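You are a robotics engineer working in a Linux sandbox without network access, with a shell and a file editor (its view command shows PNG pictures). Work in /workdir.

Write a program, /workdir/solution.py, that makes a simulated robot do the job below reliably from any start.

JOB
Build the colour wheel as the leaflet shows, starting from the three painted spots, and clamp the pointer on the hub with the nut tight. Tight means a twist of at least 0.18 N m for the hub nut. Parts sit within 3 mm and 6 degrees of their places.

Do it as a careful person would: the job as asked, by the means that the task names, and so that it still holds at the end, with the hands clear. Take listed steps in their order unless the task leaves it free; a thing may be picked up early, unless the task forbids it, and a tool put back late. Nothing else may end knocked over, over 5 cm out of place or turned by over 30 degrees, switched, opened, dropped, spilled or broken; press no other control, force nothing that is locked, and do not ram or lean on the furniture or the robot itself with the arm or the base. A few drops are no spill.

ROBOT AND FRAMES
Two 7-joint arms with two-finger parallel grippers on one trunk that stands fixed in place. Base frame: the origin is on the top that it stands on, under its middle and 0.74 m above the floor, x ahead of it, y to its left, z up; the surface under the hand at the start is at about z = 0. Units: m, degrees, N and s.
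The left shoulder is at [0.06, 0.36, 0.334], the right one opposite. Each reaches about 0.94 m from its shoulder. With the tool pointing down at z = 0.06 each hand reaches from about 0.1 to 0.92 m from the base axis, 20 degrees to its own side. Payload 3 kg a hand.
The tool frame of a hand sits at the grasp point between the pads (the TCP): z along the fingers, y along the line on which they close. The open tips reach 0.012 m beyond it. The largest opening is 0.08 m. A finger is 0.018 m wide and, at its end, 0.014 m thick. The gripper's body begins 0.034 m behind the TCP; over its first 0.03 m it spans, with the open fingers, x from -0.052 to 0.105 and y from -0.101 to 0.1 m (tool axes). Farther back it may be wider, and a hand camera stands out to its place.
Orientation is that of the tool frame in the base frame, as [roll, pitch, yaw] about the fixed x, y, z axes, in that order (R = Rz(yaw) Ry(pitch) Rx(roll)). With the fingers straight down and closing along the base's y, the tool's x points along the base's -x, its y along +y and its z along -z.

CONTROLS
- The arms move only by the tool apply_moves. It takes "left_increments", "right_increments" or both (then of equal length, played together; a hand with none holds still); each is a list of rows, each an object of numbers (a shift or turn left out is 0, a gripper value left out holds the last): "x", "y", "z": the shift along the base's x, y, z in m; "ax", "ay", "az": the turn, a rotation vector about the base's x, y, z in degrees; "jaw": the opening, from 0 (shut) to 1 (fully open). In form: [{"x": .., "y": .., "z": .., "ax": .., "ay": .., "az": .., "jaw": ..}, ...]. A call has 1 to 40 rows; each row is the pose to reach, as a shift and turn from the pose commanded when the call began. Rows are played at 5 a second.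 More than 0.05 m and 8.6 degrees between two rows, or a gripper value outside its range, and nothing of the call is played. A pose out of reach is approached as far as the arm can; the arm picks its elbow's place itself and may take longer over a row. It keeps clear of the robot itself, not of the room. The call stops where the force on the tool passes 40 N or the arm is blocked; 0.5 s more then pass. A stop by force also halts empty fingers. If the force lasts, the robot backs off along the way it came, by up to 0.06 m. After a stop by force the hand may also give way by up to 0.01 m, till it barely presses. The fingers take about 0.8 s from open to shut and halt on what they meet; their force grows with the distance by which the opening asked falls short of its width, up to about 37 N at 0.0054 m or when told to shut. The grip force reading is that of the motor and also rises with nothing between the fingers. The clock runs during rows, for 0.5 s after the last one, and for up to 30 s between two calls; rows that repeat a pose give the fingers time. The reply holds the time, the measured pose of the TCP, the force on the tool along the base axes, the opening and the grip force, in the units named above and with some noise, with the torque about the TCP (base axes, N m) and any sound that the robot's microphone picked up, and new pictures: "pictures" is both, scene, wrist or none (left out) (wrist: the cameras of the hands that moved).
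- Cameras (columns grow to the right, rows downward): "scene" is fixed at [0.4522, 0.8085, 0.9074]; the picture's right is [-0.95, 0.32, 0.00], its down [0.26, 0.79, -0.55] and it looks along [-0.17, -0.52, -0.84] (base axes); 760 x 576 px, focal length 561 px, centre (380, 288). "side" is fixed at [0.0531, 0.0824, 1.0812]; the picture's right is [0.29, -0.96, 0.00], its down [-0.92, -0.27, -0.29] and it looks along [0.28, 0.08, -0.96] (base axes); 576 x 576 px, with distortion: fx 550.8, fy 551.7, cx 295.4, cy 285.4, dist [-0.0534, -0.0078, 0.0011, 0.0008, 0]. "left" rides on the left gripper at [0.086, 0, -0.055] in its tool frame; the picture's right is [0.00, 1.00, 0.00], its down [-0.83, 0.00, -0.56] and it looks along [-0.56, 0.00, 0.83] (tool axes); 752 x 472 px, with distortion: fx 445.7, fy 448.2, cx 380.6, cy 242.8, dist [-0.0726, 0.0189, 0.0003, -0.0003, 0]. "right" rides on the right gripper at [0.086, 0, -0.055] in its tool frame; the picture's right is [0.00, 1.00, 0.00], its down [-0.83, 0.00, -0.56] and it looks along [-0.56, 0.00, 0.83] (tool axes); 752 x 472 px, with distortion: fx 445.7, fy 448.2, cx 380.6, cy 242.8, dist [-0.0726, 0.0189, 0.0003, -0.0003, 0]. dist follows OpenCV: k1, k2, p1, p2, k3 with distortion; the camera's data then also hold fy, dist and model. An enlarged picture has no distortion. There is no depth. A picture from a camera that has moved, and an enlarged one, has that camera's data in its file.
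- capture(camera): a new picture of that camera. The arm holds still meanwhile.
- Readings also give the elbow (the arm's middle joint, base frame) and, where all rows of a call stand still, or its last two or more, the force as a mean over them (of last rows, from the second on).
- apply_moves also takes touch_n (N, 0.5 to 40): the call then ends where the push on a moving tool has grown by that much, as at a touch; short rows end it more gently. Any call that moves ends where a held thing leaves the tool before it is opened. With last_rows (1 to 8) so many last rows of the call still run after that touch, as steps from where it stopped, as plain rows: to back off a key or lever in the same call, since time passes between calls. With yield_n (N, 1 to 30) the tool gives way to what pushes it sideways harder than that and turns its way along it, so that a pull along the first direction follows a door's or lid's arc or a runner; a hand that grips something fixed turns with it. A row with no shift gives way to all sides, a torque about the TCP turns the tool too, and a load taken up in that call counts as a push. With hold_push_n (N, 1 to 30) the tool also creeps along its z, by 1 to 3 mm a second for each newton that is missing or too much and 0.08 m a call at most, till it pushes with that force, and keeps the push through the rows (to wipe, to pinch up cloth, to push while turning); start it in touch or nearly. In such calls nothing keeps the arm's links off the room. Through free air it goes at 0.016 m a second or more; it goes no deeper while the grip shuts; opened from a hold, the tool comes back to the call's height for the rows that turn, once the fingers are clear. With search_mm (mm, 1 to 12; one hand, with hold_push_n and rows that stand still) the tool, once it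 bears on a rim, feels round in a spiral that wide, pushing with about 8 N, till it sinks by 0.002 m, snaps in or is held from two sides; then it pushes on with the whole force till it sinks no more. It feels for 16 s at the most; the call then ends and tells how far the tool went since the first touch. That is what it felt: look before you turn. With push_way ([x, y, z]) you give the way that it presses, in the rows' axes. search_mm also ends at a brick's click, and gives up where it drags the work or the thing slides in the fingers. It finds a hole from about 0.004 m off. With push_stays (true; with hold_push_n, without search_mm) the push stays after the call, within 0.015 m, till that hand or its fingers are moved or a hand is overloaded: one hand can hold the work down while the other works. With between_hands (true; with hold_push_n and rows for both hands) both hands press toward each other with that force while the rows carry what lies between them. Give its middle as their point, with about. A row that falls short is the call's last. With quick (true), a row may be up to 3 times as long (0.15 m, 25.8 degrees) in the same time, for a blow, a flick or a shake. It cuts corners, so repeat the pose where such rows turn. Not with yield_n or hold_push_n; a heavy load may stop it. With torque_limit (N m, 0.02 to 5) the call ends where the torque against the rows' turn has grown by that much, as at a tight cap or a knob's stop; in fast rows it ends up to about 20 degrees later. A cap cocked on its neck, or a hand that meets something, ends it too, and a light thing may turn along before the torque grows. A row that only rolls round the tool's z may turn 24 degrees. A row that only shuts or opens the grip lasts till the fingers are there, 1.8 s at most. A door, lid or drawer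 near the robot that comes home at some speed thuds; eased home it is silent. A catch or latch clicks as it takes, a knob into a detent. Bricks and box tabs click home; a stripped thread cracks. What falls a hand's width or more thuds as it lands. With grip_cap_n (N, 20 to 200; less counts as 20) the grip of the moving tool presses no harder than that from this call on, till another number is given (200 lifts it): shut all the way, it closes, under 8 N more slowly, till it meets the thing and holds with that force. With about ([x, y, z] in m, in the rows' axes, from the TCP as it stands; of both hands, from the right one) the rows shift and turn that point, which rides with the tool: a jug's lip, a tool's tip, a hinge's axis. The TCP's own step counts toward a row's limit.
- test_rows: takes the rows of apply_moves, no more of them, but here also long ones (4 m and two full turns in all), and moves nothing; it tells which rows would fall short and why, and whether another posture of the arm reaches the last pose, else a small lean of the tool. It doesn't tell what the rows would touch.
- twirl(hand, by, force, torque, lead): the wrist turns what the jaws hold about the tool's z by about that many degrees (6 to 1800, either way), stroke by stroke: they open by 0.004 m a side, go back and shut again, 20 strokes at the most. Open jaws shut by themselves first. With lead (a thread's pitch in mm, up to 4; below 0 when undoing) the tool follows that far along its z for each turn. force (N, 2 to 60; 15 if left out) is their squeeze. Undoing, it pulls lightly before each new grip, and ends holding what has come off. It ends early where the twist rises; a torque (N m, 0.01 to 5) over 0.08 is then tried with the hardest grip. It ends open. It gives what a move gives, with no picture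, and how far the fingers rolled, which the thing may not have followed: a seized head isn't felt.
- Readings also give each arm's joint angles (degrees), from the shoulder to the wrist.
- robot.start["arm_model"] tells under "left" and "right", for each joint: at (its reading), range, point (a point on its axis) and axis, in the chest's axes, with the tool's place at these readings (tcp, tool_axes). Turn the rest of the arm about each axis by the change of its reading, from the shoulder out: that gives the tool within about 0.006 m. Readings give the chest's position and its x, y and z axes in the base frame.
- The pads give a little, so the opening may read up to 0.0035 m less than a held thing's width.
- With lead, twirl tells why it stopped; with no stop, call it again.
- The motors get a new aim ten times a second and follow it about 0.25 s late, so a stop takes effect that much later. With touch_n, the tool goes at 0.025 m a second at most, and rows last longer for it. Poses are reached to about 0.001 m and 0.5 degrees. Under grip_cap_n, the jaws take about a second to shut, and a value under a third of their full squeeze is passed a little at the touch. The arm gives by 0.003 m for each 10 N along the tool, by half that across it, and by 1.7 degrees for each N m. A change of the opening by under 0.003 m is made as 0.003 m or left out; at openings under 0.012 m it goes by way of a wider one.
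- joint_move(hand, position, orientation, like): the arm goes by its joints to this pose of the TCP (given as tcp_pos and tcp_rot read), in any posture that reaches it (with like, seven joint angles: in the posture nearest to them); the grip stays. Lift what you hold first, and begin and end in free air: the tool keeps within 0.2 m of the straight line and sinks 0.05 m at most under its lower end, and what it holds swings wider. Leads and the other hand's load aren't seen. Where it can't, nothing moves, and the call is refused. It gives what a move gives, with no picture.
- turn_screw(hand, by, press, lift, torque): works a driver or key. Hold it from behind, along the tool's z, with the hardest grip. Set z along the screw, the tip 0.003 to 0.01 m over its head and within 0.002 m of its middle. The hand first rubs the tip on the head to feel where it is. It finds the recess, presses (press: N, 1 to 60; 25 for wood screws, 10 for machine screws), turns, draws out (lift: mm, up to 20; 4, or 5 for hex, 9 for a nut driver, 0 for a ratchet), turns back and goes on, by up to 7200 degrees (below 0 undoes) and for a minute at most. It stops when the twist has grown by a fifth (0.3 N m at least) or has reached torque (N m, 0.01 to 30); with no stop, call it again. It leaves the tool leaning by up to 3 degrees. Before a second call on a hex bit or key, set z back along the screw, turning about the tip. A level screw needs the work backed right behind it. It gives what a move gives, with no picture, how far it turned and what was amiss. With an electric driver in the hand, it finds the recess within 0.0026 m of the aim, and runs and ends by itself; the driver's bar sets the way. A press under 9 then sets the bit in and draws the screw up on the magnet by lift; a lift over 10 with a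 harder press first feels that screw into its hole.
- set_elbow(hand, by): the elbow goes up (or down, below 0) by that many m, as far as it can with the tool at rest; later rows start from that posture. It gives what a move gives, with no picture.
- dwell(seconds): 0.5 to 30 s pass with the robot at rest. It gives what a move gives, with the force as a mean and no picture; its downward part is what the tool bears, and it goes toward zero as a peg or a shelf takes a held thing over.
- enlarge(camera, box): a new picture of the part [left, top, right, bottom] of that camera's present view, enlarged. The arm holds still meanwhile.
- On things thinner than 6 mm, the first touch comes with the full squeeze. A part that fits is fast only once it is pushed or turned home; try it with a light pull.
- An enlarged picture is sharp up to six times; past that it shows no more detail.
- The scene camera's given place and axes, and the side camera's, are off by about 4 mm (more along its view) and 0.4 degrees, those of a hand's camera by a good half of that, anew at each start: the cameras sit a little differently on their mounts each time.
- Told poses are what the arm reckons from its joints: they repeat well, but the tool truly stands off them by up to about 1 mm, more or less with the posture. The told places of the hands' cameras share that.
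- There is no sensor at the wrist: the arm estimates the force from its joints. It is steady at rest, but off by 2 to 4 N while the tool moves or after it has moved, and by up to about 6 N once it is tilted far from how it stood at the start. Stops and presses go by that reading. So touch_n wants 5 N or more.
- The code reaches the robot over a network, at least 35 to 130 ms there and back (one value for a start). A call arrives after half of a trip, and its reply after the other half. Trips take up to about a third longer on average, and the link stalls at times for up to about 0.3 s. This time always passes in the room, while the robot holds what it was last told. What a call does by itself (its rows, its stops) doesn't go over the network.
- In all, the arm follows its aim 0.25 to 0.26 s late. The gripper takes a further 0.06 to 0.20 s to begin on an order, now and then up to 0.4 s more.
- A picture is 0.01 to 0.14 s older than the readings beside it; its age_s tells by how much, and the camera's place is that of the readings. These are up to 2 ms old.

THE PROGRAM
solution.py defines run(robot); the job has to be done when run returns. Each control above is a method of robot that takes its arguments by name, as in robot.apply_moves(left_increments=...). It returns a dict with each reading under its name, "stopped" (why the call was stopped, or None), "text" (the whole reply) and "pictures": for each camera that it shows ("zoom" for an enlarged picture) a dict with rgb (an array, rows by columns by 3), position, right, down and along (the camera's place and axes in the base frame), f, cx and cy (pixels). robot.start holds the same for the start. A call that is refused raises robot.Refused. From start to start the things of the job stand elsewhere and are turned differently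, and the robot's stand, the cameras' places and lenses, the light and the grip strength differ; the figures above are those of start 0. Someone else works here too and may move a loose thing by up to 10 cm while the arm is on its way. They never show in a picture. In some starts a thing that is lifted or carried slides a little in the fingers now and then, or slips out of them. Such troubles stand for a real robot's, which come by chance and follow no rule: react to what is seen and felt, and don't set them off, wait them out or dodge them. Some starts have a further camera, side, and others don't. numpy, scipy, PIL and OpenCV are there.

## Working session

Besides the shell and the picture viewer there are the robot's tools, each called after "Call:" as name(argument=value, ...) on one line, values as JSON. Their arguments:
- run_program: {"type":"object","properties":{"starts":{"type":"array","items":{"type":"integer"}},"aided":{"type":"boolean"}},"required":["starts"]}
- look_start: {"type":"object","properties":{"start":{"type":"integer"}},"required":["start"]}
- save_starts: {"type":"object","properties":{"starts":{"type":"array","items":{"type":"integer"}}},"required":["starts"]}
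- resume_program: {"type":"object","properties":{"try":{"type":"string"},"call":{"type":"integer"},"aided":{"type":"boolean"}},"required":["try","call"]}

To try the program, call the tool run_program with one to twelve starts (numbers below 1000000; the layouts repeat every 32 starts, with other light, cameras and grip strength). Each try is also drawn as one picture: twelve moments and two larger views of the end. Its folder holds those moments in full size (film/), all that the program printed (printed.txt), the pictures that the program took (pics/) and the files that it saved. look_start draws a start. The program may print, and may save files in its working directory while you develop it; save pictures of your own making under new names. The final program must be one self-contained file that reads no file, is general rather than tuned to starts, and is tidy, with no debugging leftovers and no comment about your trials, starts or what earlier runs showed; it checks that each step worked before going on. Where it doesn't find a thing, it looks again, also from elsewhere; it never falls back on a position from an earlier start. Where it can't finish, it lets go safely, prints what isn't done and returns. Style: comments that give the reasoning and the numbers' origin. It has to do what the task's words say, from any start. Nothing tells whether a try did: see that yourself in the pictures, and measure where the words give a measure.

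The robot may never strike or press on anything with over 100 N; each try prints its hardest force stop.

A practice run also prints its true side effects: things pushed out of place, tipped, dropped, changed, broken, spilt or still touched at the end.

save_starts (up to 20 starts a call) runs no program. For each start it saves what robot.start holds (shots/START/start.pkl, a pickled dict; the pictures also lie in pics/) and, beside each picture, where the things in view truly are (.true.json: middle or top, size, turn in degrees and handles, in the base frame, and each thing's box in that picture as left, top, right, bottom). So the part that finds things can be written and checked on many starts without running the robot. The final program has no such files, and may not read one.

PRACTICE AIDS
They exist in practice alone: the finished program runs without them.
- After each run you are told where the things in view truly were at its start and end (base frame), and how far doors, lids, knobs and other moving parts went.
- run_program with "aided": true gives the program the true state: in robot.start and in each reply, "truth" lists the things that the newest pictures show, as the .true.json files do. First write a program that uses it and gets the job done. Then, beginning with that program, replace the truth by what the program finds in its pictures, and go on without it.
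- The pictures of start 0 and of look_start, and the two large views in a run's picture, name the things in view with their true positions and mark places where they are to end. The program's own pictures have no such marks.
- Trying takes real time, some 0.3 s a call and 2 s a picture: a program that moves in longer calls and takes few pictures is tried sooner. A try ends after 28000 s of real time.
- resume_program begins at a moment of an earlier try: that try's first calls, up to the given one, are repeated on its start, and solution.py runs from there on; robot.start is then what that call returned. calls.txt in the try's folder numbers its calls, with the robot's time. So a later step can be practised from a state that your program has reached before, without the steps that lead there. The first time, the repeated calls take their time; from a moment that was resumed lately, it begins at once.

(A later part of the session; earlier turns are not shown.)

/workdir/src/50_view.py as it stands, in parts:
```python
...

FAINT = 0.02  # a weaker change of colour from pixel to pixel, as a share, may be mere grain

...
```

```bash
cd /workdir && cat src/80_job.py; cat dev/tail.py
```

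```text
# ---------------------------------------------------------------------------- the job

JAW_PLAY = 0.007  # the jaws open this much wider than a part to come down over it
RELEASE = 0.003   # and this much to let go, the smallest step that they make
TWIST = 0.26      # N m: well over the 0.18 asked, and under what turns the full wheel on its mat
PITCH = 1.4       # mm, of the stud's thread
PATIENCE = 16     # actions in a row that may pass without a part getting to its place


def approach(tool):
    """The poses of a straight descent from carrying height."""
    return [raised(tool, max(CARRY - tool[2, 3], 0.04)), tool]


def descent_cost(arm, room, tool, opening, margin=0.0003):
    """The cost of a descent to a tool pose, or None where hand or arm has no room for it."""
    poses = approach(tool)
    line = [raised(tool, h) for h in np.linspace(0, distance(*poses), 6)]
    if hand_clearance(room, line, hand_points(opening)).min() < margin:
        return None
    return min((cost for cost, _ in arm.postures(room, poses)), default=None)


class Job(Scene):
    def __init__(self, robot):
        super().__init__(robot)
        self.home = None       # the disc's heading at the start
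        self.handled = None    # name of the part that was gone for last
        self.grip = None       # how the busy arm holds it
        self.used = Counter()  # how often a grip was tried, so that others get their turn
        self.most = 0          # the most parts that were in place so far
        self.idle = 0          # actions since then
        self.trouble = "no way forward is found"

    # ---- planning

    def picks(self, name, pose, firm=True, without=None):
        """Ways to take a part that lies at a pose, as (cost, arm, grip), the handy grips first."""
        rooms = {arm: self.room(arm, (name, without)) for arm in self.arms}
        ways = [(grip.cost + 100 * self.used[name, arm, grip] + 30 * (arm is not self.busy), arm, grip)
                for grip in GRIPS[SHAPES[name]] if grip.firm or not firm for arm in self.arms]
        for cost, arm, grip in sorted(ways, key=lambda way: way[0]):
            extra = descent_cost(arm, rooms[arm], pose @ grip.tool, grip.width + JAW_PLAY)
            if extra is not None:
                yield cost + extra, arm, grip

    def seats(self, name, arm, grip, disc, room):
        """Ways to put a held part in its place, as (cost, its pose in the disc's frame)."""
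        goals = [self.places[name] @ spin(yaw) for yaw in range(0, 360, SHAPES[name].period)]
        costs = [descent_cost(arm, room, disc @ goal @ grip.tool, grip.width) for goal in goals]
        return [(cost, goal) for cost, goal in zip(costs, goals) if cost is not None]

    def seatable(self, name, disc):
        """Whether some arm gets at a part's place with some grip."""
        rooms = {arm: self.room(arm, (name,), disc) for arm in self.arms}
        return any(self.seats(name, arm, grip, disc, rooms[arm])
                   for grip in GRIPS[SHAPES[name]] if grip.firm for arm in self.arms)

    def plan(self, name, pose):
        """The best of the first few picks that also get the part into its place, or None."""
        rooms, plans = {arm: self.room(arm, (name,)) for arm in self.arms}, []
        for cost, arm, grip in self.picks(name, pose):
            seats = self.seats(name, arm, grip, self.disc, rooms[arm])
            plans += [(cost + min(seat[0] for seat in seats), arm, grip)] if seats else []
            if len(plans) == 4:
                break
        return min(plans, key=lambda plan: plan[0], default=None)

    def free_spots(self, name):
        """Poses for putting a part down on the table with room round it, the nearest first."""
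        taken = [place(pose, SHAPES[other].edge) for other, pose in self.loose.items()]
        taken += [place(self.disc, ring(DISC_RADIUS, 48)), self.disc[None, :3, 3]]
        spots = lattice(self.disc[0, 3] + np.arange(-0.15, 0.1, 0.02), np.arange(-0.4, 0.61, 0.02),
                        [self.resting(SHAPES[name])])
        gaps = np.linalg.norm(spots[:, None, :2] - np.concatenate(taken)[:, :2], axis=2).min(1)
        outside = np.linalg.norm(spots - self.disc[:3, 3], axis=1) > DISC_RADIUS
        spots = spots[outside & (gaps > np.linalg.norm(SHAPES[name].top, axis=1).max() + 0.02)]
        # Both arms work best about half a metre from their columns.
        awkward = sum(np.abs(np.linalg.norm((spots - arm.chain.shoulder)[:, :2], axis=1) - 0.5) ** 2
                      for arm in self.arms)
        return [frame(spot) @ spin(yaw) for spot in spots[np.argsort(awkward)][::2] for yaw in range(0, 360, 45)]

    # ---- handling

    def pick(self, name, arm, grip):
        """Look at a part from close by and take it, unless the look calls for a new plan."""
        shape, expected = SHAPES[name], self.loose[name]
        self.handled = name
        self.used[name, arm, grip] += 1
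        self.note("plan", None, name=name, arm=arm.side, cost=grip.cost, firm=grip.firm)
        if self.go(arm, [(0, approach(expected @ grip.tool))]) is None:
            return
        arm.set_jaw(grip.width + JAW_PLAY)
        view = arm.look()
        if name not in self.notice([view], [expected[2, 3] - self.resting(shape)]):
            raise Setback(f"the {name} is not where it was")
        pose = self.loose[name]
        pose = pose @ spin(shape.period * round(wrap(heading(expected) - heading(pose)) / shape.period))
        if slant(pose) < 3:  # within the error of the fit
            pose = frame(pose[:3, 3]) @ spin(heading(pose))
        self.loose[name], tool = pose, pose @ grip.tool
        self.note("pick", view, name=name, pose=pose)
        if (distance(pose, expected) > 0.015 or abs(wrap(heading(pose) - heading(expected))) > 15
                or descent_cost(arm, self.room(arm, (name,)), tool, grip.width + JAW_PLAY) is None):
            self.used[name, arm, grip] -= 1
            return
        arm.slide(raised(tool, 0.015))
        arm.lower(tool)
        self.note("down", None, off=unscrew(inv(tool) @ arm.pose) * [1e3, 1e3, 1e3, 1, 1, 1], q=arm.q)
        if distance(arm.pose, tool) > 0.0025:
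            raise Setback(f"the fingers did not get down over the {name}")
        arm.set_jaw(0)
        self.note("shut", None, d=(arm.opening - grip.width) * 1e3, force=arm.force)
        if not -0.006 < arm.opening - grip.width < 0.003:
            arm.set_jaw(grip.width + JAW_PLAY)
            raise Setback(f"the fingers did not close on the {name}")
        arm.load, self.grip = place(inv(grip.tool), shape.corners), grip
        del self.loose[name]
        arm.rise()

    def measure_grip(self, arm, view):
        """Fit the held part in a view, and correct the grip by how it really sits in the fingers."""
        shape, guess = SHAPES[self.handled], inv(self.grip.tool)
        # The pads fix the part across the fingers; along them it may have slid or tipped.
        across = np.abs(guess[1, :3]) > 0.7
        unhidden, best = view.unhidden(), (0, None)
        for k, (tip, x, z) in enumerate([(0, 0, 0), *itertools.product(
                (0, 8, -8), (0, 0.004, -0.004, 0.008, -0.008), (0, 0.003))]):
            free = 5 if k else 1  # at first it is taken to sit nearly as it was gripped
            spread = np.r_[np.where(across, 0.0005, 0.0004 * free), np.where(across, 0.6 * free, 0.3)]
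            pose, quality = fit_part(view, shape, view.tool @ frame((x, 0, z)) @ spin(tip, Y) @ guess,
                                     spread, 0.003, unhidden)
            best = max(best, (quality, pose), key=lambda fit: fit[0])
            if quality > 0.9:
                break
        self.note("held", view, name=self.handled, q=best[0], pose=best[1], first=k, d=None if best[1] is None else unscrew(inv(view.tool @ guess) @ best[1]) * [1e3, 1e3, 1e3, 1, 1, 1])
        if best[0] < 0.7:
            self.grip = replace(self.grip, firm=False)
            raise Setback(f"the {self.handled} does not sit well in the fingers")
        self.grip = replace(self.grip, tool=inv(best[1]) @ view.tool)
        arm.load = place(inv(self.grip.tool), shape.corners)

    def let_go(self, arm, play):
        arm.load = None
        arm.set_jaw(self.grip.width + play)
        arm.rise()

    def seat(self, arm, seats):
        """Bring the held part over its place, aim by the camera, lower it in and check it."""
        name, shape = self.handled, SHAPES[self.handled]
        taken = self.go(arm, [(cost, approach(self.disc @ goal @ self.grip.tool)) for cost, goal in seats])
        if taken is None:
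            self.grip = replace(self.grip, firm=False)
            return
        goal = seats[taken][1]
        # How far above its place the part meets the ribs or the stud's tip.
        entry = -FLOOR if shape in RINGS else STUD[1] - goal[2, 3] + shape.thickness
        for height in (entry + 0.01, entry + 0.003):
            view = arm.look()
            self.measure_grip(arm, view)
            self.follow_disc(view)
            tool = self.disc @ goal @ self.grip.tool
            if descent_cost(arm, self.room(arm), tool, self.grip.width, -0.001) is None:
                self.grip = replace(self.grip, firm=False)
                return arm.rise()
            arm.slide(raised(tool, height))
        self.note("align", None, off=unscrew(inv(raised(tool, height)) @ arm.pose) * [1e3, 1e3, 1e3, 1, 1, 1])
        # The nut only slides on as far as the thread, about half of the way.
        enough = entry - 0.003 if shape is NUT else 0.002
        left = arm.lower(tool, 0.001)
        self.note("in", None, left=left * 1e3, off=unscrew(inv(tool) @ arm.pose) * [1e3, 1e3, 1e3, 1, 1, 1], force=arm.force, q=arm.q)
        if left > enough:
            arm.play([{"z": 0.0}] * 3, hold_push_n=TOUCH, search_mm=3, push_way=[0, 0, -1])
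            left = arm.pose[2, 3] - tool[2, 3]
            self.note("searched", None, left=left * 1e3, off=unscrew(inv(tool) @ arm.pose) * [1e3, 1e3, 1e3, 1, 1, 1], force=arm.force)
        if left > enough:
            raise Setback(f"the {name} did not go in")
        self.seated[name] = goal
        if shape is NUT:
            return self.tighten(arm)
        self.let_go(arm, RELEASE)
        view = arm.look()
        self.follow_disc(view)
        if not self.sits(view, name):
            self.inspect([name])

    def tighten(self, arm):
        """Run the nut down the thread, about six turns, till the twist is there."""
        arm.load = None
        for _ in range(6):
            reply = arm.read(self.robot.twirl(hand=arm.side, by=900, torque=TWIST, lead=PITCH))
            self.note("twirl", None, rolled=reply["fingers rolled"], pose=arm.pose, text=reply["text"][-200:].replace("\n", "|"))
            if arm.stopped:
                break
        tight = "torque asked" in (arm.stopped or "")
        arm.rise()
        if not tight:
            raise Stuck("the nut does not come tight")

    def set_down(self, arm):
        """Put the held part on the table, if possible so that it can go from there to its place."""
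        name, room = self.handled, self.room(arm)
        wanted = self.seatable(name, self.disc)
        poses = (pose for pose in self.free_spots(name)
                 if descent_cost(arm, room, pose @ self.grip.tool, self.grip.width + JAW_PLAY) is not None)
        poses = list(itertools.islice(poses, 40))
        handy = (pose for pose in poses
                 if (self.plan(name, pose) if wanted else next(self.picks(name, pose), None)))
        for pose in itertools.chain(itertools.islice(handy, 3), poses[:3]):
            tool = pose @ self.grip.tool
            if self.go(arm, [(0, approach(tool))]) is not None:
                break
        else:
            raise Setback(f"there is no place to put the {name} down")
        arm.slide(raised(tool, 0.02))
        left = arm.lower(tool, 0.006)  # beside the mat the table is 4 mm lower
        self.note("put", None, name=name, pose=pose, left=left * 1e3)
        self.loose[name] = raised(pose, left + 0.002)
        self.let_go(arm, JAW_PLAY)

    def turn_disc(self, angle):
        """Turn the disc on its mat, by the six-sided rib round the hub."""
        width = 2 * RINGS[TINT][1] + RIB
        ways = []
        for arm, k in itertools.product(self.arms, range(6)):
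            grip = spin(30 + 60 * k) @ frame((FLOOR + TIP) * Z) @ DOWN
            hover = raised(self.disc @ grip, 0.001 - FLOOR)
            if descent_cost(arm, self.room(arm), hover, width + JAW_PLAY) is not None:
                poses = approach(hover) + [hover @ spin(-a) for a in np.linspace(0, angle, 10)]
                ways += [(cost + 30 * (arm is not self.busy), arm, grip, poses)
                         for cost, _ in arm.postures(self.room(arm), poses)[:1]]
        for _, arm, grip, poses in sorted(ways, key=lambda way: way[0]):
            if self.go(arm, [(0, poses)]) is not None:
                break
        else:
            raise Stuck("no hand gets at the disc to turn it")
        self.handled = None
        arm.set_jaw(width + JAW_PLAY)
        self.follow_disc(arm.look())
        arm.slide(raised(self.disc @ grip, 0.012))
        left = arm.lower(self.disc @ grip, 0.002)
        self.note("rib", None, left=left * 1e3, angle=angle)
        if left > 0.002:
            raise Setback("the fingers did not get down beside the rib")
        arm.slide(raised(arm.pose, 0.0012))
        arm.set_jaw(0)
        self.note("rib shut", None, d=(arm.opening - width) * 1e3)
        before = arm.pose
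        if abs(arm.opening - width) < 0.005:
            arm.play(arm.rows(frame(before[:3, 3]) @ spin(angle) @ frame(rot=before[:3, :3])))
        self.disc = self.disc @ spin(wrap(heading(arm.pose) - heading(before)))
        self.note("turned", None, d=(arm.opening - width) * 1e3, by=wrap(heading(arm.pose) - heading(before)))
        arm.set_jaw(width + JAW_PLAY)
        arm.rise()
        self.follow_disc(arm.look(), 0.002)

    def best_turn(self, names, headings):
        """The turn to one of these headings that brings most of these parts' places into reach.

        A place counts fully only if it stays in reach 10 degrees to either side.
        """
        headings = np.r_[headings[0] - 10, headings, headings[-1] + 10]
        angles = wrap(headings + self.home - heading(self.disc))
        reach = np.array([[self.seatable(name, self.disc @ spin(a)) for name in names] for a in angles])
        score = reach[1:-1].sum(1) + (reach[:-2] & reach[1:-1] & reach[2:]).sum(1) - np.abs(headings[1:-1]) / 200
        self.note("turns", None, score=score, angles=angles)
        return angles[1 + score.argmax()]

    # ---- the course of the work

    def advance(self, names):
        """Do the next thing that brings one of these parts nearer to its place."""
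        arm = self.busy
        if arm and arm.load is not None:
            fit = self.handled in names and self.grip.firm
            seats = fit and self.seats(self.handled, arm, self.grip, self.disc, self.room(arm))
            return self.seat(arm, seats) if seats else self.set_down(arm)
        for name in PARTS.keys() - self.loose.keys() - self.seated.keys():
            return self.hunt(name)
        # The tints will cover the rib that the disc is turned by, so it goes back before them.
        late = SHAPES[names[0]] is not HUE
        headings = np.arange(-20, 21, 10) if late else np.arange(-120, 121, 10)
        if late and abs(wrap(heading(self.disc) - self.home)) > 25:
            return self.turn_disc(self.best_turn(names, headings))
        ready = [name for name in names if self.seatable(name, self.disc)]
        if not ready:
            return self.turn_disc(self.best_turn(names, headings))
        for name in ready:
            if plan := self.plan(name, self.loose[name]):
                return self.pick(name, *plan[1:])
        # None can go straight to its place: put one where it lies better, or clear its neighbour.
        for name in ready:
            for _, arm, grip in self.picks(name, self.loose[name], False):
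                return self.pick(name, arm, grip)
        for name, other in itertools.product(ready, self.loose):
            if (distance(self.loose[name], self.loose[other]) < 0.12
                    and next(self.picks(name, self.loose[name], False, other), None)):
                for _, arm, grip in self.picks(other, self.loose[other], False):
                    return self.pick(other, arm, grip)
        self.handled = ready[0]
        raise Setback(f"no hand gets at the {ready[0]}")

    def inspect(self, names):
        """Check seated parts from above. One that fails from three sides counts as loose again."""
        arm, doubtful = self.busy or self.arms[0], list(names)
        for yaws in ((90, 60, 120), (0, 180, 330, 210), (270, 240, 300)):
            point = np.mean([(self.disc @ self.seated[name])[:3, 3] for name in doubtful], 0)
            if view := self.look_at(arm, point, 0.3 if len(doubtful) > 1 else 0.2, yaws):
                self.follow_disc(view, 0.002)
                doubtful = [name for name in doubtful if not self.sits(view, name)]
            if not doubtful:
                return
        if "nut" in self.seated:
            raise Stuck("not in place under the tight nut: " + ", ".join(doubtful))
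        for name in doubtful:
            self.loose[name] = self.disc @ self.seated.pop(name)
        self.handled = doubtful[0]
        raise Setback(f"the {self.handled} is not in its place")

    def take_stock(self):
        """After a setback: get clear, then find the disc and the part in question again."""
        arm = self.busy or self.arms[0]
        last = self.loose.get(self.handled, arm.pose)[:3, 3]
        if arm.pose[2, 3] < CARRY + 0.03:
            arm.rise()
        self.find_disc(arm)
        if arm.load is None and self.handled and self.handled not in self.seated:
            self.hunt(self.handled, last)

    def attempt(self, action, *arguments):
        """Do an action; after a setback take stock and do it anew, as long as the work gets on."""
        for tries in itertools.count():
            self.idle = self.idle + 1 if len(self.seated) <= self.most else 0
            self.most = max(self.most, len(self.seated))
            try:
                if self.idle > PATIENCE:
                    raise Stuck(self.trouble)
                if tries:
                    self.take_stock()
                return action(*arguments)
            except Setback as setback:
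                self.trouble = str(setback)
                self.note("SETBACK", None, why=str(setback))

    def build(self):
        for arm in self.arms:
            # The hands may start close to the leaflet, which leans away: back and up is free.
            x, y, z = arm.pose[:3, 3]
            arm.play(arm.rows(frame((min(x, 0.44), y, max(z, 0.36)), arm.pose[:3, :3])))
            arm.rest = arm.q
        self.park(self.arms[1])
        self.attempt(self.survey)
        self.home = heading(self.disc)
        self.go_on()

    def go_on(self):
        for count in range(1, len(STEPS) + 1):
            while self.attempt(self.work_on, STEPS[:count]):
                pass
        self.park(self.busy)

    def work_on(self, steps):
        """One action on the first unfinished step; once none is left, a check of all. False if done."""
        self.note("state", None)
        for step in steps:
            if names := [name for name in step if name not in self.seated]:
                self.advance(names)
                return True
        self.inspect(self.seated)
        return False


# ---- development only
import pickle, time, traceback, os, copy
np.set_printoptions(precision=2, suppress=True, linewidth=200)
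LOG, NOTES, STATE, STATES = [], open('notes.txt', 'w'), {}, {}
def fmt(v):
    if isinstance(v, np.ndarray) and v.shape == (4, 4):
        return f'({v[0,3]*1e3:.1f},{v[1,3]*1e3:.1f},{v[2,3]*1e3:.1f} h{heading(v):.1f} s{slant(v):.1f})'
    if isinstance(v, np.ndarray): return '[' + ' '.join(f'{x:.2f}' if abs(x) < 10 else f'{x:.0f}' for x in v) + ']'
    if isinstance(v, float): return f'{v:.2f}'
    if isinstance(v, tuple): return '(' + ','.join(fmt(x) for x in v) + ')'
    return str(v)
def snapshot(job):
    d = {k: copy.deepcopy(getattr(job, k)) for k in ('disc', 'leaflet', 'places', 'loose', 'seated', 'home', 'handled', 'most', 'idle')}
    d['grip'] = job.grip and dict(vars(job.grip)); d['busy'] = job.busy and job.busy.side
    d['arms'] = [{k: getattr(a, k) for k in ('mount', 'white', 'load', 'rest', 'q', 'pose', 'opening')} for a in job.arms]
    return d
def restore(job, d):
    for k, v in d.items():
        if k == 'arms':
            for a, s in zip(job.arms, v):
                for kk in ('mount', 'white', 'load', 'rest'): setattr(a, kk, s[kk])
        elif k == 'grip': job.grip = v and Grip(**v)
        elif k == 'busy': job.busy = next((a for a in job.arms if a.side == v), None)
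        else: setattr(job, k, v)
def note(self, what, view=None, **k):
    extra = ''
    if what == 'state': STATES[STATE.get('n', 0)] = snapshot(self)
    if k.get('pose') is not None and 'name' in k and STATE.get('truth'):
        n = k['name'].replace('-', ' '); sh = PARTS[k['name']][0]
        for t in STATE['truth']:
            if t['name'] in (n + ' hue tile', n + ' tint tile', n, 'wheel ' + n):
                extra = f" TRUE err {fmt((place(k['pose'], -sh.thickness / 2 * Z) - t['centre']) * 1e3)} yaw {wrap(heading(k['pose']) - t['yaw'] - 90, min(sh.period,360)):.1f} tilt {t['tilt']}"
    NOTES.write(f"{STATE.get('n',0)} {STATE.get('clock',0):.0f}s c{time.process_time():.0f} {what} " + ' '.join(f'{a}={fmt(b)}' for a, b in k.items()) + extra + '\n'); NOTES.flush()
    if view is not None and hasattr(view, 'entry'): view.entry.setdefault('notes', []).append((what, k))
Scene.note = Arm.note = note
_read, _init = Arm.read, View.__init__
def read(self, reply):
    STATE['clock'] = reply['clock']
    if reply.get('truth'): STATE['truth'] = reply['truth']
    if reply['stopped']: note(None, 'stopped', why=reply['stopped'])
    for line in reply['text'].split('\n'):
        if 'sound' in line or 'heard' in line: note(None, 'SOUND', line=line)
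    return _read(self, reply)
def init(self, arm, picture):
    _init(self, arm, picture); job = STATE.get('job')
    pic = {k: v for k, v in picture.items() if k != 'rgb'} | {'png': cv2.imencode('.png', picture['rgb'], [cv2.IMWRITE_PNG_COMPRESSION, 1])[1]}
    self.entry = dict(tag=str(STATE.get('n')), side=arm.side, pose=arm.pose, opening=arm.opening, q=arm.q, truth=STATE.get('truth'), pic=pic, state=snapshot(job))
    LOG.append(self.entry)
Arm.read, View.__init__ = read, init
class Counted:
    def __init__(s, r): s._r = r
    def __getattr__(s, k):
        f = getattr(s._r, k)
        if k in ('start', 'Refused'): return f
        def g(**a):
            out = f(**a)
            STATE['n'] = STATE.get('n', 0) + 1
            return out
        return g
def run(robot):
    t = time.time(); job = STATE['job'] = Job(Counted(robot))
    pickle.dump({k: v for k, v in robot.start.items() if k != 'pictures'}, open('start.pkl', 'wb'))
    try:
        if robot.start['clock'] > 0:
            folder, call = open('/workdir/dev/resume.txt').read().split()
            restore(job, pickle.load(open(f'/workdir/runs/{folder}/states.pkl', 'rb'))[int(call)]); STATE['n'] = int(call)
            resume(job)
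        else:
            work(job)
    except Exception:
        traceback.print_exc(limit=-2)
    finally:
        pickle.dump(LOG, open('log.pkl', 'wb')); pickle.dump(STATES, open('states.pkl', 'wb'))
        print('real', round(time.time() - t), 'cpu', round(time.process_time()), 'pictures', len(LOG), 'seated', len(job.seated))
def work(job): job.build()
def resume(job): job.go_on()
```

```bash
cd /workdir && ls runs | tail -8 && ls runs/023_start10 && cat dev/off.py && grep -v -E " (part|disc|state) " runs/023_start10/notes.txt | tail -75 | cut -c1-220
```

```text
016_start10
017_start10
018_start10
019_start10
020_start10
021_start10
022_start10
023_start10
calls.txt
film
film.png
log.pkl
notes.txt
pics
printed.txt
solution.py
start.pkl
states.pkl
"""offline helpers: load the sources and logged views/states"""
import glob, pickle, types, sys, time, os
import numpy as np
from PIL import Image
np.set_printoptions(precision=2,suppress=True,linewidth=200)
for _p in sorted(glob.glob('/workdir/src/[0-9][0-9]_*.py')): exec(compile(open(_p).read(),_p,'exec'))
_t=open('/workdir/dev/tail.py').read(); exec(_t[_t.index('def fmt('):_t.index('def note(')].replace('copy.deepcopy','__import__("copy").deepcopy'))
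def _note(self,what,view=None,**k):
    if VERBOSE: print('   ',what,' '.join(f'{a}={fmt(b)}' for a,b in k.items()))
VERBOSE=False
Scene.note=Arm.note=_note
class FakeRobot:
    class Refused(Exception): pass
    def __init__(s,start): s.start=start
def start_of(run):
    p=f'/workdir/runs/{run}/start.pkl'
    return pickle.load(open(p if os.path.exists(p) else f"/workdir/shots/{run.split('start')[1]}/start.pkl",'rb'))
def job_at(run,state):
    job=Job(FakeRobot(start_of(run)))
    if not isinstance(state,dict): state=pickle.load(open(f'/workdir/runs/{run}/states.pkl','rb'))[state]
    restore(job,state)
    for a,s in zip(job.arms,state['arms']): a.q,a.pose,a.opening=s['q'],s['pose'],s['opening']
    return job
def log_of(run): return pickle.load(open(f'/workdir/runs/{run}/log.pkl','rb'))
def view_of(run,e):
    job=job_at(run,e['state']); arm=job.arms[e['side']=='right']; arm.pose,arm.opening=e['pose'],e['opening']
    v=View(arm,dict(e['pic'],rgb=cv2.imdecode(e['pic']['png'],1))); v.entry=e; v.tag=e['tag']
    return job,v
def save(p,im): Image.fromarray(np.clip(im,0,255).astype(np.uint8)).save(p)
def montage(p,ims,cols,sc=1):
    ims=[cv2.resize(np.clip(i,0,255).astype(np.uint8),None,fx=sc,fy=sc,interpolation=cv2.INTER_AREA if sc<1 else cv2.INTER_CUBIC) for i in ims]
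    h=max(i.shape[0] for i in ims); w=max(i.shape[1] for i in ims); M=np.zeros((-(-len(ims)//cols)*h,cols*w,3),np.uint8)
    for k,i in enumerate(ims): M[k//cols*h:k//cols*h+i.shape[0],k%cols*w:k%cols*w+i.shape[1]]=i if i.ndim==3 else i[...,None]
    save(p,M)
def draw(v,sets,box=None,sc=2):
    """sets: list of (pixels, colour)"""
    x0,y0,x1,y1=box or (0,0,*v.size); im=cv2.resize(v.rgb[y0:y1,x0:x1].astype(np.uint8),None,fx=sc,fy=sc,interpolation=cv2.INTER_CUBIC)
    for px,c in sets:
        for p in px: cv2.circle(im,tuple(np.round(((p-(x0,y0)+.5)*sc-.5)*16).astype(int).tolist()),20,c,-1,cv2.LINE_AA,4)
    return im
430 696s c85 check name=yellow-orange q=1.00 pose=(418.6,116.1,27.6 h-49.5 s0.6) lift=2.28 d=[-0.46 0.01 2.05 0.12 0.50 -0.08] TRUE err [-0.40 0.12 1.07] yaw -0.5 tilt 0
430 696s c85 check name=red-orange q=1.00 pose=(314.1,96.6,27.0 h-109.4 s0.7) lift=1.69 d=[-0.70 0.10 1.40 -0.27 0.52 0.01] TRUE err [0.06 -0.30 0.54] yaw -0.4 tilt 0
430 696s c85 check name=red-violet q=1.00 pose=(243.1,177.0,22.8 h-169.4 s1.8) lift=-2.20 d=[1.02 0.02 -3.04 -0.38 -1.71 -0.01] TRUE err [-2.12 -0.97 -3.66] yaw -0.4 tilt 0
430 696s c85 check name=blue-violet q=0.98 pose=(279.6,278.5,25.7 h130.8 s0.6) lift=0.08 d=[0.26 -0.25 -0.27 0.25 0.70 0.16] TRUE err [-0.35 -0.56 -0.79] yaw -0.2 tilt 0
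430 696s c85 check name=blue-green q=1.00 pose=(384.6,297.4,27.0 h71.3 s0.2) lift=1.26 d=[-0.46 0.05 1.17 0.05 0.19 0.65]
430 696s c86 check name=yellow-green q=1.00 pose=(454.2,216.8,25.3 h10.9 s0.7) lift=0.01 d=[-0.19 0.23 -0.30 0.05 -0.79 0.25]
430 696s c86 check name=primrose q=1.00 pose=(391.1,182.2,27.3 h-19.2 s0.9) lift=1.97 d=[-0.15 -0.06 1.67 -0.05 -0.98 0.14] TRUE err [0.17 -0.88 0.83] yaw -0.2 tilt 0
430 696s c86 check name=peach q=1.00 pose=(357.4,153.5,27.4 h-79.3 s2.3) lift=2.33 d=[-0.31 0.01 1.70 -0.16 2.19 0.09] TRUE err [-0.66 -0.25 0.87] yaw -0.3 tilt 0
430 696s c86 check name=rose q=1.00 pose=(315.6,167.5,25.1 h-140.1 s0.3) lift=-0.50 d=[0.21 0.41 -0.66 0.36 0.15 -0.72] TRUE err [-0.38 -0.50 -1.41] yaw -0.1 tilt 0
430 696s c86 check name=lilac q=1.00 pose=(307.3,211.9,24.8 h160.3 s1.0) lift=-0.64 d=[0.09 -0.17 -1.06 0.63 0.98 -0.37] TRUE err [-0.68 -0.21 -1.73] yaw 0.3 tilt 0
430 696s c86 check name=sky q=1.00 pose=(341.5,240.2,27.3 h100.7 s2.8) lift=2.33 d=[-0.49 -0.31 1.48 -0.27 2.89 0.08] TRUE err [0.54 -1.07 0.81] yaw -0.3 tilt 0
430 696s c86 check name=mint q=1.00 pose=(382.7,225.6,26.6 h40.6 s0.1) lift=1.03 d=[-0.44 -0.03 0.90 -0.20 -0.04 0.03] TRUE err [-0.26 -0.41 0.14] yaw -0.4 tilt 0
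430 696s c86 check name=pointer q=0.90 pose=(349.6,196.8,40.8 h-19.4 s0.1) lift=3.11 d=[0.29 0.01 3.08 -0.11 -0.01 -0.06]
432 699s c86 check name=pointer q=0.90 pose=(349.3,197.5,39.9 h-19.5 s0.9) lift=3.40 d=[0.10 -0.13 1.93 -0.12 -1.05 -0.07]
434 704s c86 check name=pointer q=0.85 pose=(350.1,196.9,39.5 h-19.6 s1.5) lift=4.01 d=[1.41 -0.23 2.11 0.32 -1.36 -0.20]
434 704s c86 SETBACK why=the pointer is not in its place
448 753s c97 plan name=pointer arm=right cost=30.00 firm=True
451 759s c97 pick name=pointer pose=(349.8,198.4,37.9 h160.5 s0.0)
453 761s c97 down off=[0.27 0.51 0.68 -0.32 0.10 0.13] q=[58 39 5.30 108 -24 34 -78]
454 762s c97 shut d=-0.70 force=[-1.30 0.20 0.00]
457 765s c97 held name=pointer q=0.98 pose=(349.7,198.8,78.7 h160.9 s0.2) first=0 d=[-0.03 -1.06 0.12 -0.01 0.11 0.15]
459 766s c97 held name=pointer q=0.98 pose=(348.4,198.5,70.4 h160.5 s0.4) first=0 d=[0.13 0.12 0.33 0.01 -0.15 0.03]
460 767s c97 align off=[-0.13 0.23 0.65 -0.05 0.28 -0.25]
461 769s c97 in left=0.03 off=[0.08 -0.12 -0.02 0.25 -0.12 0.34] force=[-0.60 0.10 0.30] q=[64 39 -0.20 109 -19 32 -81]
464 772s c98 check name=pointer q=0.98 pose=(349.1,199.3,38.4 h160.4 s0.6) lift=1.17 d=[0.08 -0.43 0.47 0.03 0.51 -0.27]
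466 776s c98 check name=red q=1.00 pose=(267.9,128.4,24.8 h-139.3 s0.9) lift=-0.67 d=[0.28 0.42 -1.18 -0.52 -0.61 0.04] TRUE err [-1.20 0.37 -1.68] yaw -0.3 tilt 0
466 776s c98 check name=blue q=1.00 pose=(329.8,303.0,28.9 h100.8 s0.9) lift=3.28 d=[-0.83 -0.36 2.82 0.55 0.70 0.13] TRUE err [-0.23 -0.13 2.39] yaw -0.2 tilt 0
466 776s c98 check name=yellow q=1.00 pose=(449.7,162.8,25.6 h-19.4 s1.1) lift=0.44 d=[-0.23 -0.37 -0.16 -0.31 -1.16 -0.06] TRUE err [-0.25 0.71 -0.95] yaw -0.4 tilt 0
466 776s c98 check name=orange q=1.00 pose=(368.7,94.3,28.7 h-79.3 s0.8) lift=3.16 d=[-0.92 0.13 2.88 -0.04 0.74 0.03] TRUE err [-0.29 2.40 2.17] yaw -0.3 tilt 0
466 776s c98 check name=violet q=0.90 pose=(248.5,234.3,27.7 h161.6 s2.8) lift=2.95 d=[-0.28 -0.37 1.53 2.53 1.35 0.94] TRUE err [-0.47 0.97 1.19] yaw 0.6 tilt 0
466 776s c98 check name=green q=1.00 pose=(429.9,268.3,26.0 h40.8 s2.7) lift=1.40 d=[-0.20 0.30 0.18 -0.39 -2.72 0.15]
466 776s c98 check name=yellow-orange q=1.00 pose=(418.3,117.8,28.3 h-49.5 s0.7) lift=2.81 d=[-0.66 0.02 2.56 -0.05 0.62 -0.17] TRUE err [-0.75 1.90 1.78] yaw -0.5 tilt 0
466 776s c98 check name=red-orange q=1.00 pose=(314.0,98.4,27.8 h-109.3 s0.8) lift=2.26 d=[-0.93 0.13 1.96 -0.15 0.68 0.05] TRUE err [-0.01 1.52 1.35] yaw -0.3 tilt 0
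466 776s c98 check name=red-violet q=1.00 pose=(242.9,178.5,22.9 h-169.4 s2.7) lift=-1.91 d=[1.06 0.07 -3.20 -0.69 -2.46 -0.07] TRUE err [-2.45 0.58 -3.59] yaw -0.4 tilt 0
466 776s c98 check name=blue-violet q=1.00 pose=(280.2,279.4,28.7 h131.0 s2.1) lift=3.59 d=[-0.79 -0.34 2.55 0.80 2.03 0.31] TRUE err [0.22 0.15 2.19] yaw -0.0 tilt 0
466 776s c98 check name=blue-green q=1.00 pose=(384.2,299.5,25.8 h71.2 s0.9) lift=0.24 d=[-0.09 0.32 -0.21 -0.40 0.83 0.60]
466 776s c98 check name=yellow-green q=1.00 pose=(453.9,218.6,25.4 h10.8 s0.7) lift=0.08 d=[-0.23 0.35 -0.37 0.33 -0.72 0.14]
466 776s c98 check name=primrose q=1.00 pose=(390.7,183.9,28.6 h-19.2 s1.5) lift=3.30 d=[-0.35 -0.05 2.76 -0.20 -1.56 0.17] TRUE err [-0.17 0.78 2.10] yaw -0.2 tilt 0
466 776s c98 check name=peach q=1.00 pose=(357.2,155.2,28.4 h-79.3 s2.1) lift=3.13 d=[-0.42 0.01 2.57 -0.11 1.99 0.09] TRUE err [-0.88 1.44 1.94] yaw -0.3 tilt 0
466 776s c98 check name=rose q=1.00 pose=(315.5,169.2,26.1 h-140.1 s0.7) lift=0.44 d=[0.10 0.43 0.11 0.30 -0.59 -0.69] TRUE err [-0.56 1.11 -0.43] yaw -0.1 tilt 0
466 776s c98 check name=lilac q=1.00 pose=(307.3,213.5,26.3 h160.4 s1.2) lift=1.01 d=[-0.16 -0.25 0.30 1.21 -0.08 -0.27] TRUE err [-0.77 1.37 -0.18] yaw 0.4 tilt 0
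466 776s c98 check name=sky q=1.00 pose=(341.3,241.6,29.1 h100.7 s2.3) lift=3.81 d=[-0.71 -0.29 3.12 -0.14 2.41 0.08] TRUE err [-0.68 0.37 2.61] yaw -0.3 tilt 0
466 776s c98 check name=mint q=1.00 pose=(382.4,227.2,27.7 h40.7 s1.1) lift=2.20 d=[-0.55 0.01 1.77 0.26 -1.06 0.08] TRUE err [-0.54 1.28 1.17] yaw -0.3 tilt 0
466 776s c98 check name=pointer q=0.81 pose=(349.2,198.9,41.1 h160.5 s0.7) lift=3.95 d=[0.05 -0.41 3.18 -0.01 -0.55 -0.16]
468 779s c98 check name=blue q=1.00 pose=(330.2,303.2,28.2 h100.7 s0.6) lift=2.85 d=[-0.68 -0.28 2.62 -0.13 0.50 0.04] TRUE err [0.18 0.18 1.74] yaw -0.3 tilt 0
468 779s c98 check name=orange q=1.00 pose=(369.1,94.6,29.0 h-79.3 s0.7) lift=3.52 d=[-1.11 0.01 3.20 0.06 0.81 0.03] TRUE err [0.08 2.72 2.55] yaw -0.3 tilt 0
468 779s c98 check name=violet q=1.00 pose=(248.3,234.8,25.3 h160.5 s0.2) lift=-0.38 d=[0.45 -0.48 -0.44 0.04 0.13 -0.15] TRUE err [-0.69 1.74 -1.21] yaw -0.5 tilt 0
468 779s c98 check name=yellow-orange q=1.00 pose=(418.7,118.1,28.8 h-49.4 s0.7) lift=3.45 d=[-0.85 -0.02 3.05 0.39 0.70 -0.00] TRUE err [-0.37 2.23 2.35] yaw -0.4 tilt 0
468 779s c98 check name=blue-violet q=1.00 pose=(280.3,279.7,27.1 h131.0 s2.6) lift=2.65 d=[-0.43 -0.22 1.42 0.95 2.38 0.30] TRUE err [0.36 0.42 0.60] yaw -0.0 tilt 0
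468 779s c98 check name=primrose q=1.00 pose=(391.0,184.1,28.6 h-19.3 s1.9) lift=3.57 d=[-0.52 -0.08 2.89 -0.31 -1.88 0.09] TRUE err [0.18 0.94 2.12] yaw -0.3 tilt 0
468 779s c98 check name=peach q=1.00 pose=(357.5,155.5,28.9 h-79.2 s2.0) lift=3.73 d=[-0.55 -0.11 3.07 0.45 2.02 0.19] TRUE err [-0.46 1.71 2.35] yaw -0.2 tilt 0
468 779s c98 check name=sky q=1.00 pose=(341.6,241.8,28.9 h100.7 s2.3) lift=3.88 d=[-0.68 -0.16 3.21 -0.25 2.26 0.05] TRUE err [-0.34 0.54 2.40] yaw -0.3 tilt 0
468 779s c98 check name=pointer q=0.92 pose=(349.6,199.0,40.4 h160.6 s0.2) lift=2.95 d=[0.01 -0.32 2.65 -0.08 -0.21 -0.09]
470 783s c98 check name=blue q=1.00 pose=(330.7,303.0,28.8 h100.7 s1.0) lift=3.46 d=[-0.94 -0.36 3.08 -0.10 0.92 0.02] TRUE err [0.72 -0.08 2.30] yaw -0.3 tilt 0
470 783s c98 check name=orange q=1.00 pose=(369.6,94.9,29.8 h-79.4 s0.7) lift=4.24 d=[-1.30 0.21 3.93 0.09 0.76 -0.08] TRUE err [0.63 2.96 3.33] yaw -0.4 tilt 0
470 783s c98 check name=yellow-orange q=1.00 pose=(419.0,118.4,29.9 h-49.5 s0.4) lift=4.18 d=[-1.02 0.11 4.01 -0.09 0.39 -0.15] TRUE err [-0.02 2.39 3.39] yaw -0.5 tilt 0
470 783s c98 check name=blue-violet q=1.00 pose=(280.7,280.3,26.2 h131.1 s1.5) lift=1.25 d=[-0.02 -0.61 0.47 1.45 0.12 0.50] TRUE err [0.60 1.17 -0.30] yaw 0.1 tilt 0
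470 783s c98 check name=primrose q=1.00 pose=(391.3,184.2,30.5 h-19.4 s2.2) lift=5.31 d=[-0.65 -0.03 4.69 0.06 -2.18 0.01] TRUE err [0.51 1.08 4.02] yaw -0.4 tilt 0
470 783s c98 check name=peach q=1.00 pose=(358.0,155.5,29.3 h-79.3 s2.5) lift=4.12 d=[-0.51 -0.01 3.42 0.04 2.57 0.11] TRUE err [-0.02 1.77 2.77] yaw -0.3 tilt 0
470 783s c98 check name=sky q=1.00 pose=(342.2,241.6,29.7 h100.7 s2.1) lift=4.51 d=[-0.88 -0.31 3.96 -0.02 2.03 0.10] TRUE err [0.21 0.42 3.23] yaw -0.3 tilt 0
470 783s c98 check name=pointer q=0.92 pose=(349.8,199.1,40.8 h160.5 s0.4) lift=3.50 d=[0.26 -0.25 2.95 0.14 -0.39 -0.16]
470 783s c98 SETBACK why=the blue is not in its place
475 797s c104 SETBACK why=no hand gets at the blue
479 807s c109 SETBACK why=no hand gets at the blue
483 817s c114 SETBACK why=no hand gets at the blue
487 826s c120 SETBACK why=no hand gets at the blue
491 836s c125 SETBACK why=no hand gets at the blue
495 845s c130 SETBACK why=no hand gets at the blue
499 855s c135 SETBACK why=no hand gets at the blue
503 864s c141 SETBACK why=no hand gets at the blue
507 874s c146 SETBACK why=no hand gets at the blue
511 884s c152 SETBACK why=no hand gets at the blue
515 893s c157 SETBACK why=no hand gets at the blue
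519 903s c162 SETBACK why=no hand gets at the blue
523 912s c168 SETBACK why=no hand gets at the blue
```

View /workdir/start0/pics/000_scene.png

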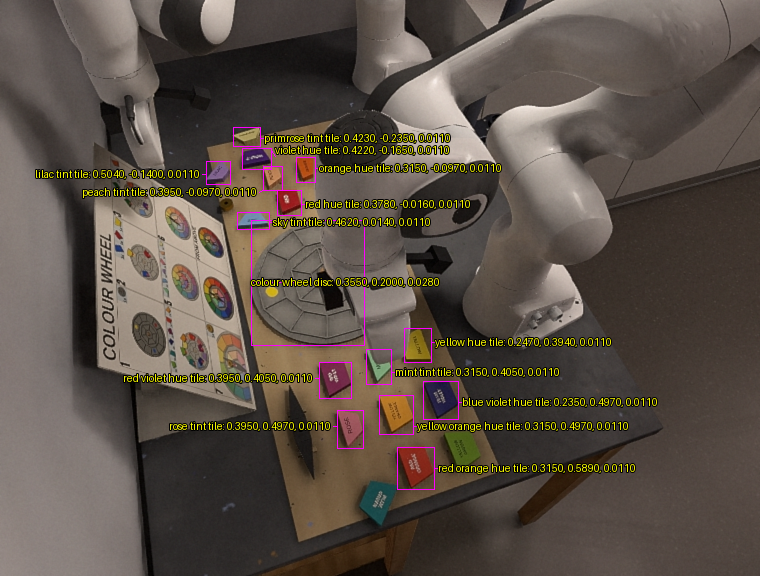

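```bash
cd /workdir && sed -i 's/^FAINT = 0.02 /FAINT = 0.04 /; /view.dbg = raw, telling/d' src/50_view.py && grep -E " (align|in|searched|plan|turned|put) " runs/023_start10/notes.txt | cut -c1-170; grep " state " runs/023_start10/notes.txt | tail -18 | tr '\n' ';'
```

```text
38 74s c43 plan name=red arm=right cost=0.00 firm=True
50 122s c45 align off=[-0.34 0.00 -0.22 0.00 -0.01 -0.00]
51 123s c45 in left=-0.68 off=[-0.00 0.39 0.68 0.00 -0.01 0.10] force=[-1.30 -0.40 0.70] q=[61 29 1.30 130 -1.70 21 -86]
54 126s c45 plan name=blue arm=right cost=30.00 firm=True
67 150s c47 align off=[-0.07 0.18 0.34 0.15 -0.20 -0.19]
68 151s c47 in left=-0.33 off=[-0.35 0.48 0.39 -0.05 0.30 -0.20] force=[-0.10 0.90 1.90] q=[70 47 0.10 96 -13 30 51]
79 165s c49 turned d=-0.20 by=-19.80
82 168s c49 plan name=yellow arm=left cost=119.97 firm=False
96 200s c51 stopped why=stopped in row 6 (left hand): the force on the tool changed by as much as was asked; the commanded pose now lies on the row's line, as far along a
96 200s c51 put name=yellow pose=(383.8,0.0,17.7 h0.0 s0.0) left=-1.10 TRUE err [-0.17 0.00 0.22] yaw 0.0 tilt 0
98 203s c51 plan name=yellow arm=left cost=24.00 firm=True
110 219s c52 align off=[0.05 0.34 0.01 0.08 -0.07 -0.20]
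111 220s c52 in left=-0.51 off=[0.14 -0.01 0.51 -0.02 -0.07 0.20] force=[-0.90 0.60 -1.00] q=[27 22 0.20 146 -1.30 12 -82]
116 227s c53 plan name=orange arm=left cost=0.00 firm=True
128 242s c54 align off=[-0.26 -0.34 0.97 0.01 -0.12 -0.16]
129 243s c54 in left=1.33 off=[-0.00 -0.39 -1.33 0.01 -0.22 0.04] force=[-1.90 1.60 3.30] q=[42 19 -2.10 153 -4.10 7.30 55]
132 247s c54 plan name=violet arm=left cost=0.00 firm=True
147 270s c56 align off=[0.30 -0.22 1.22 -0.39 -0.26 -0.13]
148 270s c56 in left=-0.13 off=[0.56 -0.01 0.12 -0.08 0.14 0.27] force=[-0.20 -0.30 -1.80] q=[28 16 -13 160 -130 -6.20 37]
151 274s c56 plan name=green arm=left cost=0.00 firm=True
163 291s c57 align off=[-0.05 -0.23 -0.17 0.19 0.09 0.04]
164 293s c57 stopped why=stopped in row 2 (left hand): the force on the tool changed by as much as was asked; the commanded pose now lies on the row's line, as far along 
164 293s c57 in left=0.87 off=[-0.39 0.15 -0.86 0.19 0.09 -0.06] force=[0.00 0.50 -0.40] q=[11 17 2.80 157 5.80 5.10 -42]
173 306s c58 SETBACK why=the green is not in its place
177 314s c63 plan name=green arm=left cost=24.00 firm=True
189 332s c64 align off=[-0.04 0.57 -0.25 0.05 -0.16 0.01]
190 333s c64 stopped why=stopped in row 2 (left hand): the force on the tool changed by as much as was asked; the commanded pose now lies on the row's line, as far along 
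190 333s c64 in left=-0.76 off=[-0.45 -0.51 0.82 0.05 -0.06 0.01] force=[1.30 -0.10 -2.60] q=[-2.00 18 16 158 16 -1.40 -53]
197 343s c65 plan name=yellow-orange arm=left cost=0.00 firm=True
212 366s c66 align off=[0.26 0.37 0.26 -0.09 -0.02 -0.16]
213 367s c66 in left=0.74 off=[0.17 0.02 -0.74 -0.19 -0.02 0.04] force=[-1.50 2.70 2.80] q=[31 21 1.60 148 -4.50 11 -103]
216 370s c67 plan name=red-orange arm=left cost=0.00 firm=True
228 388s c68 align off=[0.16 0.06 -0.63 0.02 -0.27 0.07]
229 389s c68 stopped why=stopped in row 2 (left hand): the force on the tool changed by as much as was asked; the commanded pose now lies on the row's line, as far along 
229 389s c68 in left=1.63 off=[0.26 0.34 -1.63 -0.28 0.03 -0.04] force=[2.10 3.00 -1.80] q=[48 15 -1.60 160 4.50 4.80 -158]
232 392s c68 plan name=red-violet arm=left cost=0.00 firm=True
246 412s c70 align off=[0.22 0.19 0.23 0.16 0.22 -0.05]
247 414s c70 stopped why=stopped in row 2 (left hand): the force on the tool changed by as much as was asked; the commanded pose now lies on the row's line, as far along 
247 414s c70 in left=-0.33 off=[-0.55 -0.65 0.35 0.15 0.22 -0.15] force=[-0.30 -1.20 0.40] q=[33 21 24 153 133 -12 22]
250 417s c70 plan name=blue-violet arm=left cost=30.00 firm=True
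267 448s c71 align off=[0.17 -0.39 -0.56 0.20 -0.23 -0.06]
268 449s c71 stopped why=stopped in row 2 (left hand): the force on the tool changed by as much as was asked; the commanded pose now lies on the row's line, as far along 
268 449s c71 in left=0.93 off=[-0.60 -0.48 -0.84 0.03 0.27 0.13] force=[0.20 -0.20 -2.00] q=[77 20 -29 162 128 0.50 -38]
271 452s c72 plan name=blue-green arm=left cost=24.00 firm=True
283 473s c73 align off=[0.22 0.14 -0.26 0.20 0.14 0.07]
284 474s c73 stopped why=stopped in row 2 (left hand): the force on the tool changed by as much as was asked; the commanded pose now lies on the row's line, as far along 
284 474s c73 in left=2.65 off=[-0.78 0.41 -2.64 -0.20 -0.26 0.06] force=[-0.80 -1.20 -0.20] q=[8.70 14 -0.20 164 -7.70 0.70 -4.20]
285 491s c73 searched left=0.55 off=[2.42 -3.12 -0.60 -0.05 -0.25 -2.74] force=[0.60 9.90 6.40]
288 494s c74 plan name=yellow-green arm=left cost=54.00 firm=True
301 513s c75 align off=[-0.19 -0.23 0.17 -0.06 0.16 0.02]
302 514s c75 in left=0.10 off=[-0.21 0.17 -0.14 -0.01 0.16 -0.27] force=[-0.40 -0.30 1.30] q=[14 20 9.30 149 50 7.30 74]
307 520s c76 plan name=primrose arm=left cost=0.00 firm=True
319 537s c77 align off=[-0.12 -0.27 -0.06 -0.07 -0.48 -0.07]
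320 538s c77 stopped why=stopped in row 2 (left hand): the force on the tool changed by as much as was asked; the commanded pose now lies on the row's line, as far along 
320 538s c77 in left=-0.04 off=[0.35 0.52 0.04 0.03 0.22 0.02] force=[-0.50 1.40 -1.00] q=[32 16 -2.80 158 5.10 6.30 -84]
323 541s c77 plan name=peach arm=left cost=0.00 firm=True
336 558s c78 align off=[-0.11 0.65 -0.21 0.08 -0.09 0.23]
337 559s c78 in left=0.41 off=[0.16 -0.21 -0.41 0.07 0.51 -0.27] force=[-0.30 0.40 2.60] q=[33 16 1.20 160 -2.10 5.00 -133]
340 562s c78 plan name=rose arm=left cost=0.00 firm=True
352 578s c79 align off=[-0.35 -0.13 0.01 -0.11 0.10 -0.25]
353 579s c79 stopped why=stopped in row 2 (left hand): the force on the tool changed by as much as was asked; the commanded pose now lies on the row's line, as far along 
353 579s c79 in left=0.90 off=[0.52 0.52 -0.92 0.11 -0.30 0.25] force=[-0.60 2.00 0.00] q=[22 13 7.10 165 -32 4.60 -169]
356 582s c79 plan name=lilac arm=left cost=0.00 firm=True
370 608s c81 align off=[-0.25 0.10 0.33 -0.26 0.11 -0.11]
371 609s c81 in left=0.07 off=[0.18 -0.15 -0.08 0.24 -0.09 0.29] force=[1.50 1.60 2.30] q=[47 24 -25 145 -143 -16 -122]
374 612s c81 plan name=sky arm=left cost=30.00 firm=True
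386 632s c82 align off=[-0.08 -0.00 0.35 -0.15 -0.04 0.25]
387 633s c82 in left=0.34 off=[-0.27 -0.47 -0.39 -0.06 0.66 -0.25] force=[2.20 0.40 3.80] q=[23 11 1.70 164 24 15 12]
390 635s c82 plan name=mint arm=left cost=0.00 firm=True
404 657s c84 align off=[0.60 -0.07 -0.13 -0.03 -0.31 0.20]
405 658s c84 stopped why=stopped in row 2 (left hand): the force on the tool changed by as much as was asked; the commanded pose now lies on the row's line, as far along 
405 658s c84 in left=3.52 off=[-0.34 -0.15 -3.51 0.07 -0.31 0.20] force=[0.20 0.30 -1.40] q=[16 14 3.90 163 -5.30 1.20 -24]
406 667s c84 stopped why=stopped in row 3 (left hand): it sank and bears again, or is held from two sides; the commanded pose is now the measured one
406 667s c84 searched left=0.52 off=[1.14 -2.10 -0.54 -0.03 0.49 0.10] force=[-0.30 0.60 0.00]
411 673s c84 plan name=pointer arm=left cost=0.00 firm=True
424 688s c85 align off=[0.07 -0.09 -0.06 -0.22 -0.31 0.41]
425 690s c85 stopped why=stopped in row 6 (left hand): the force on the tool changed by as much as was asked; the commanded pose now lies on the row's line, as far along 
425 690s c85 in left=0.26 off=[-0.47 -0.11 -0.26 0.08 0.09 -0.19] force=[0.40 0.00 0.50] q=[27 11 1.40 166 -3.30 3.70 12]
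434 704s c86 SETBACK why=the pointer is not in its place
448 753s c97 plan name=pointer arm=right cost=30.00 firm=True
460 767s c97 align off=[-0.13 0.23 0.65 -0.05 0.28 -0.25]
461 769s c97 in left=0.03 off=[0.08 -0.12 -0.02 0.25 -0.12 0.34] force=[-0.60 0.10 0.30] q=[64 39 -0.20 109 -19 32 -81]
470 783s c98 SETBACK why=the blue is not in its place
418 681s c85 state ;428 693s c85 state ;448 753s c97 state ;455 763s c97 state ;464 772s c98 state ;475 797s c102 state ;479 807s c108 state ;483 817s c113 state ;487 826s c118 state ;491 836s c124 state ;495 845s c129 state ;499 855s c134 state ;503 864s c139 state ;507 874s c145 state ;511 884s c150 state ;515 893s c155 state ;519 903s c161 state ;523 912s c166 state ;
```

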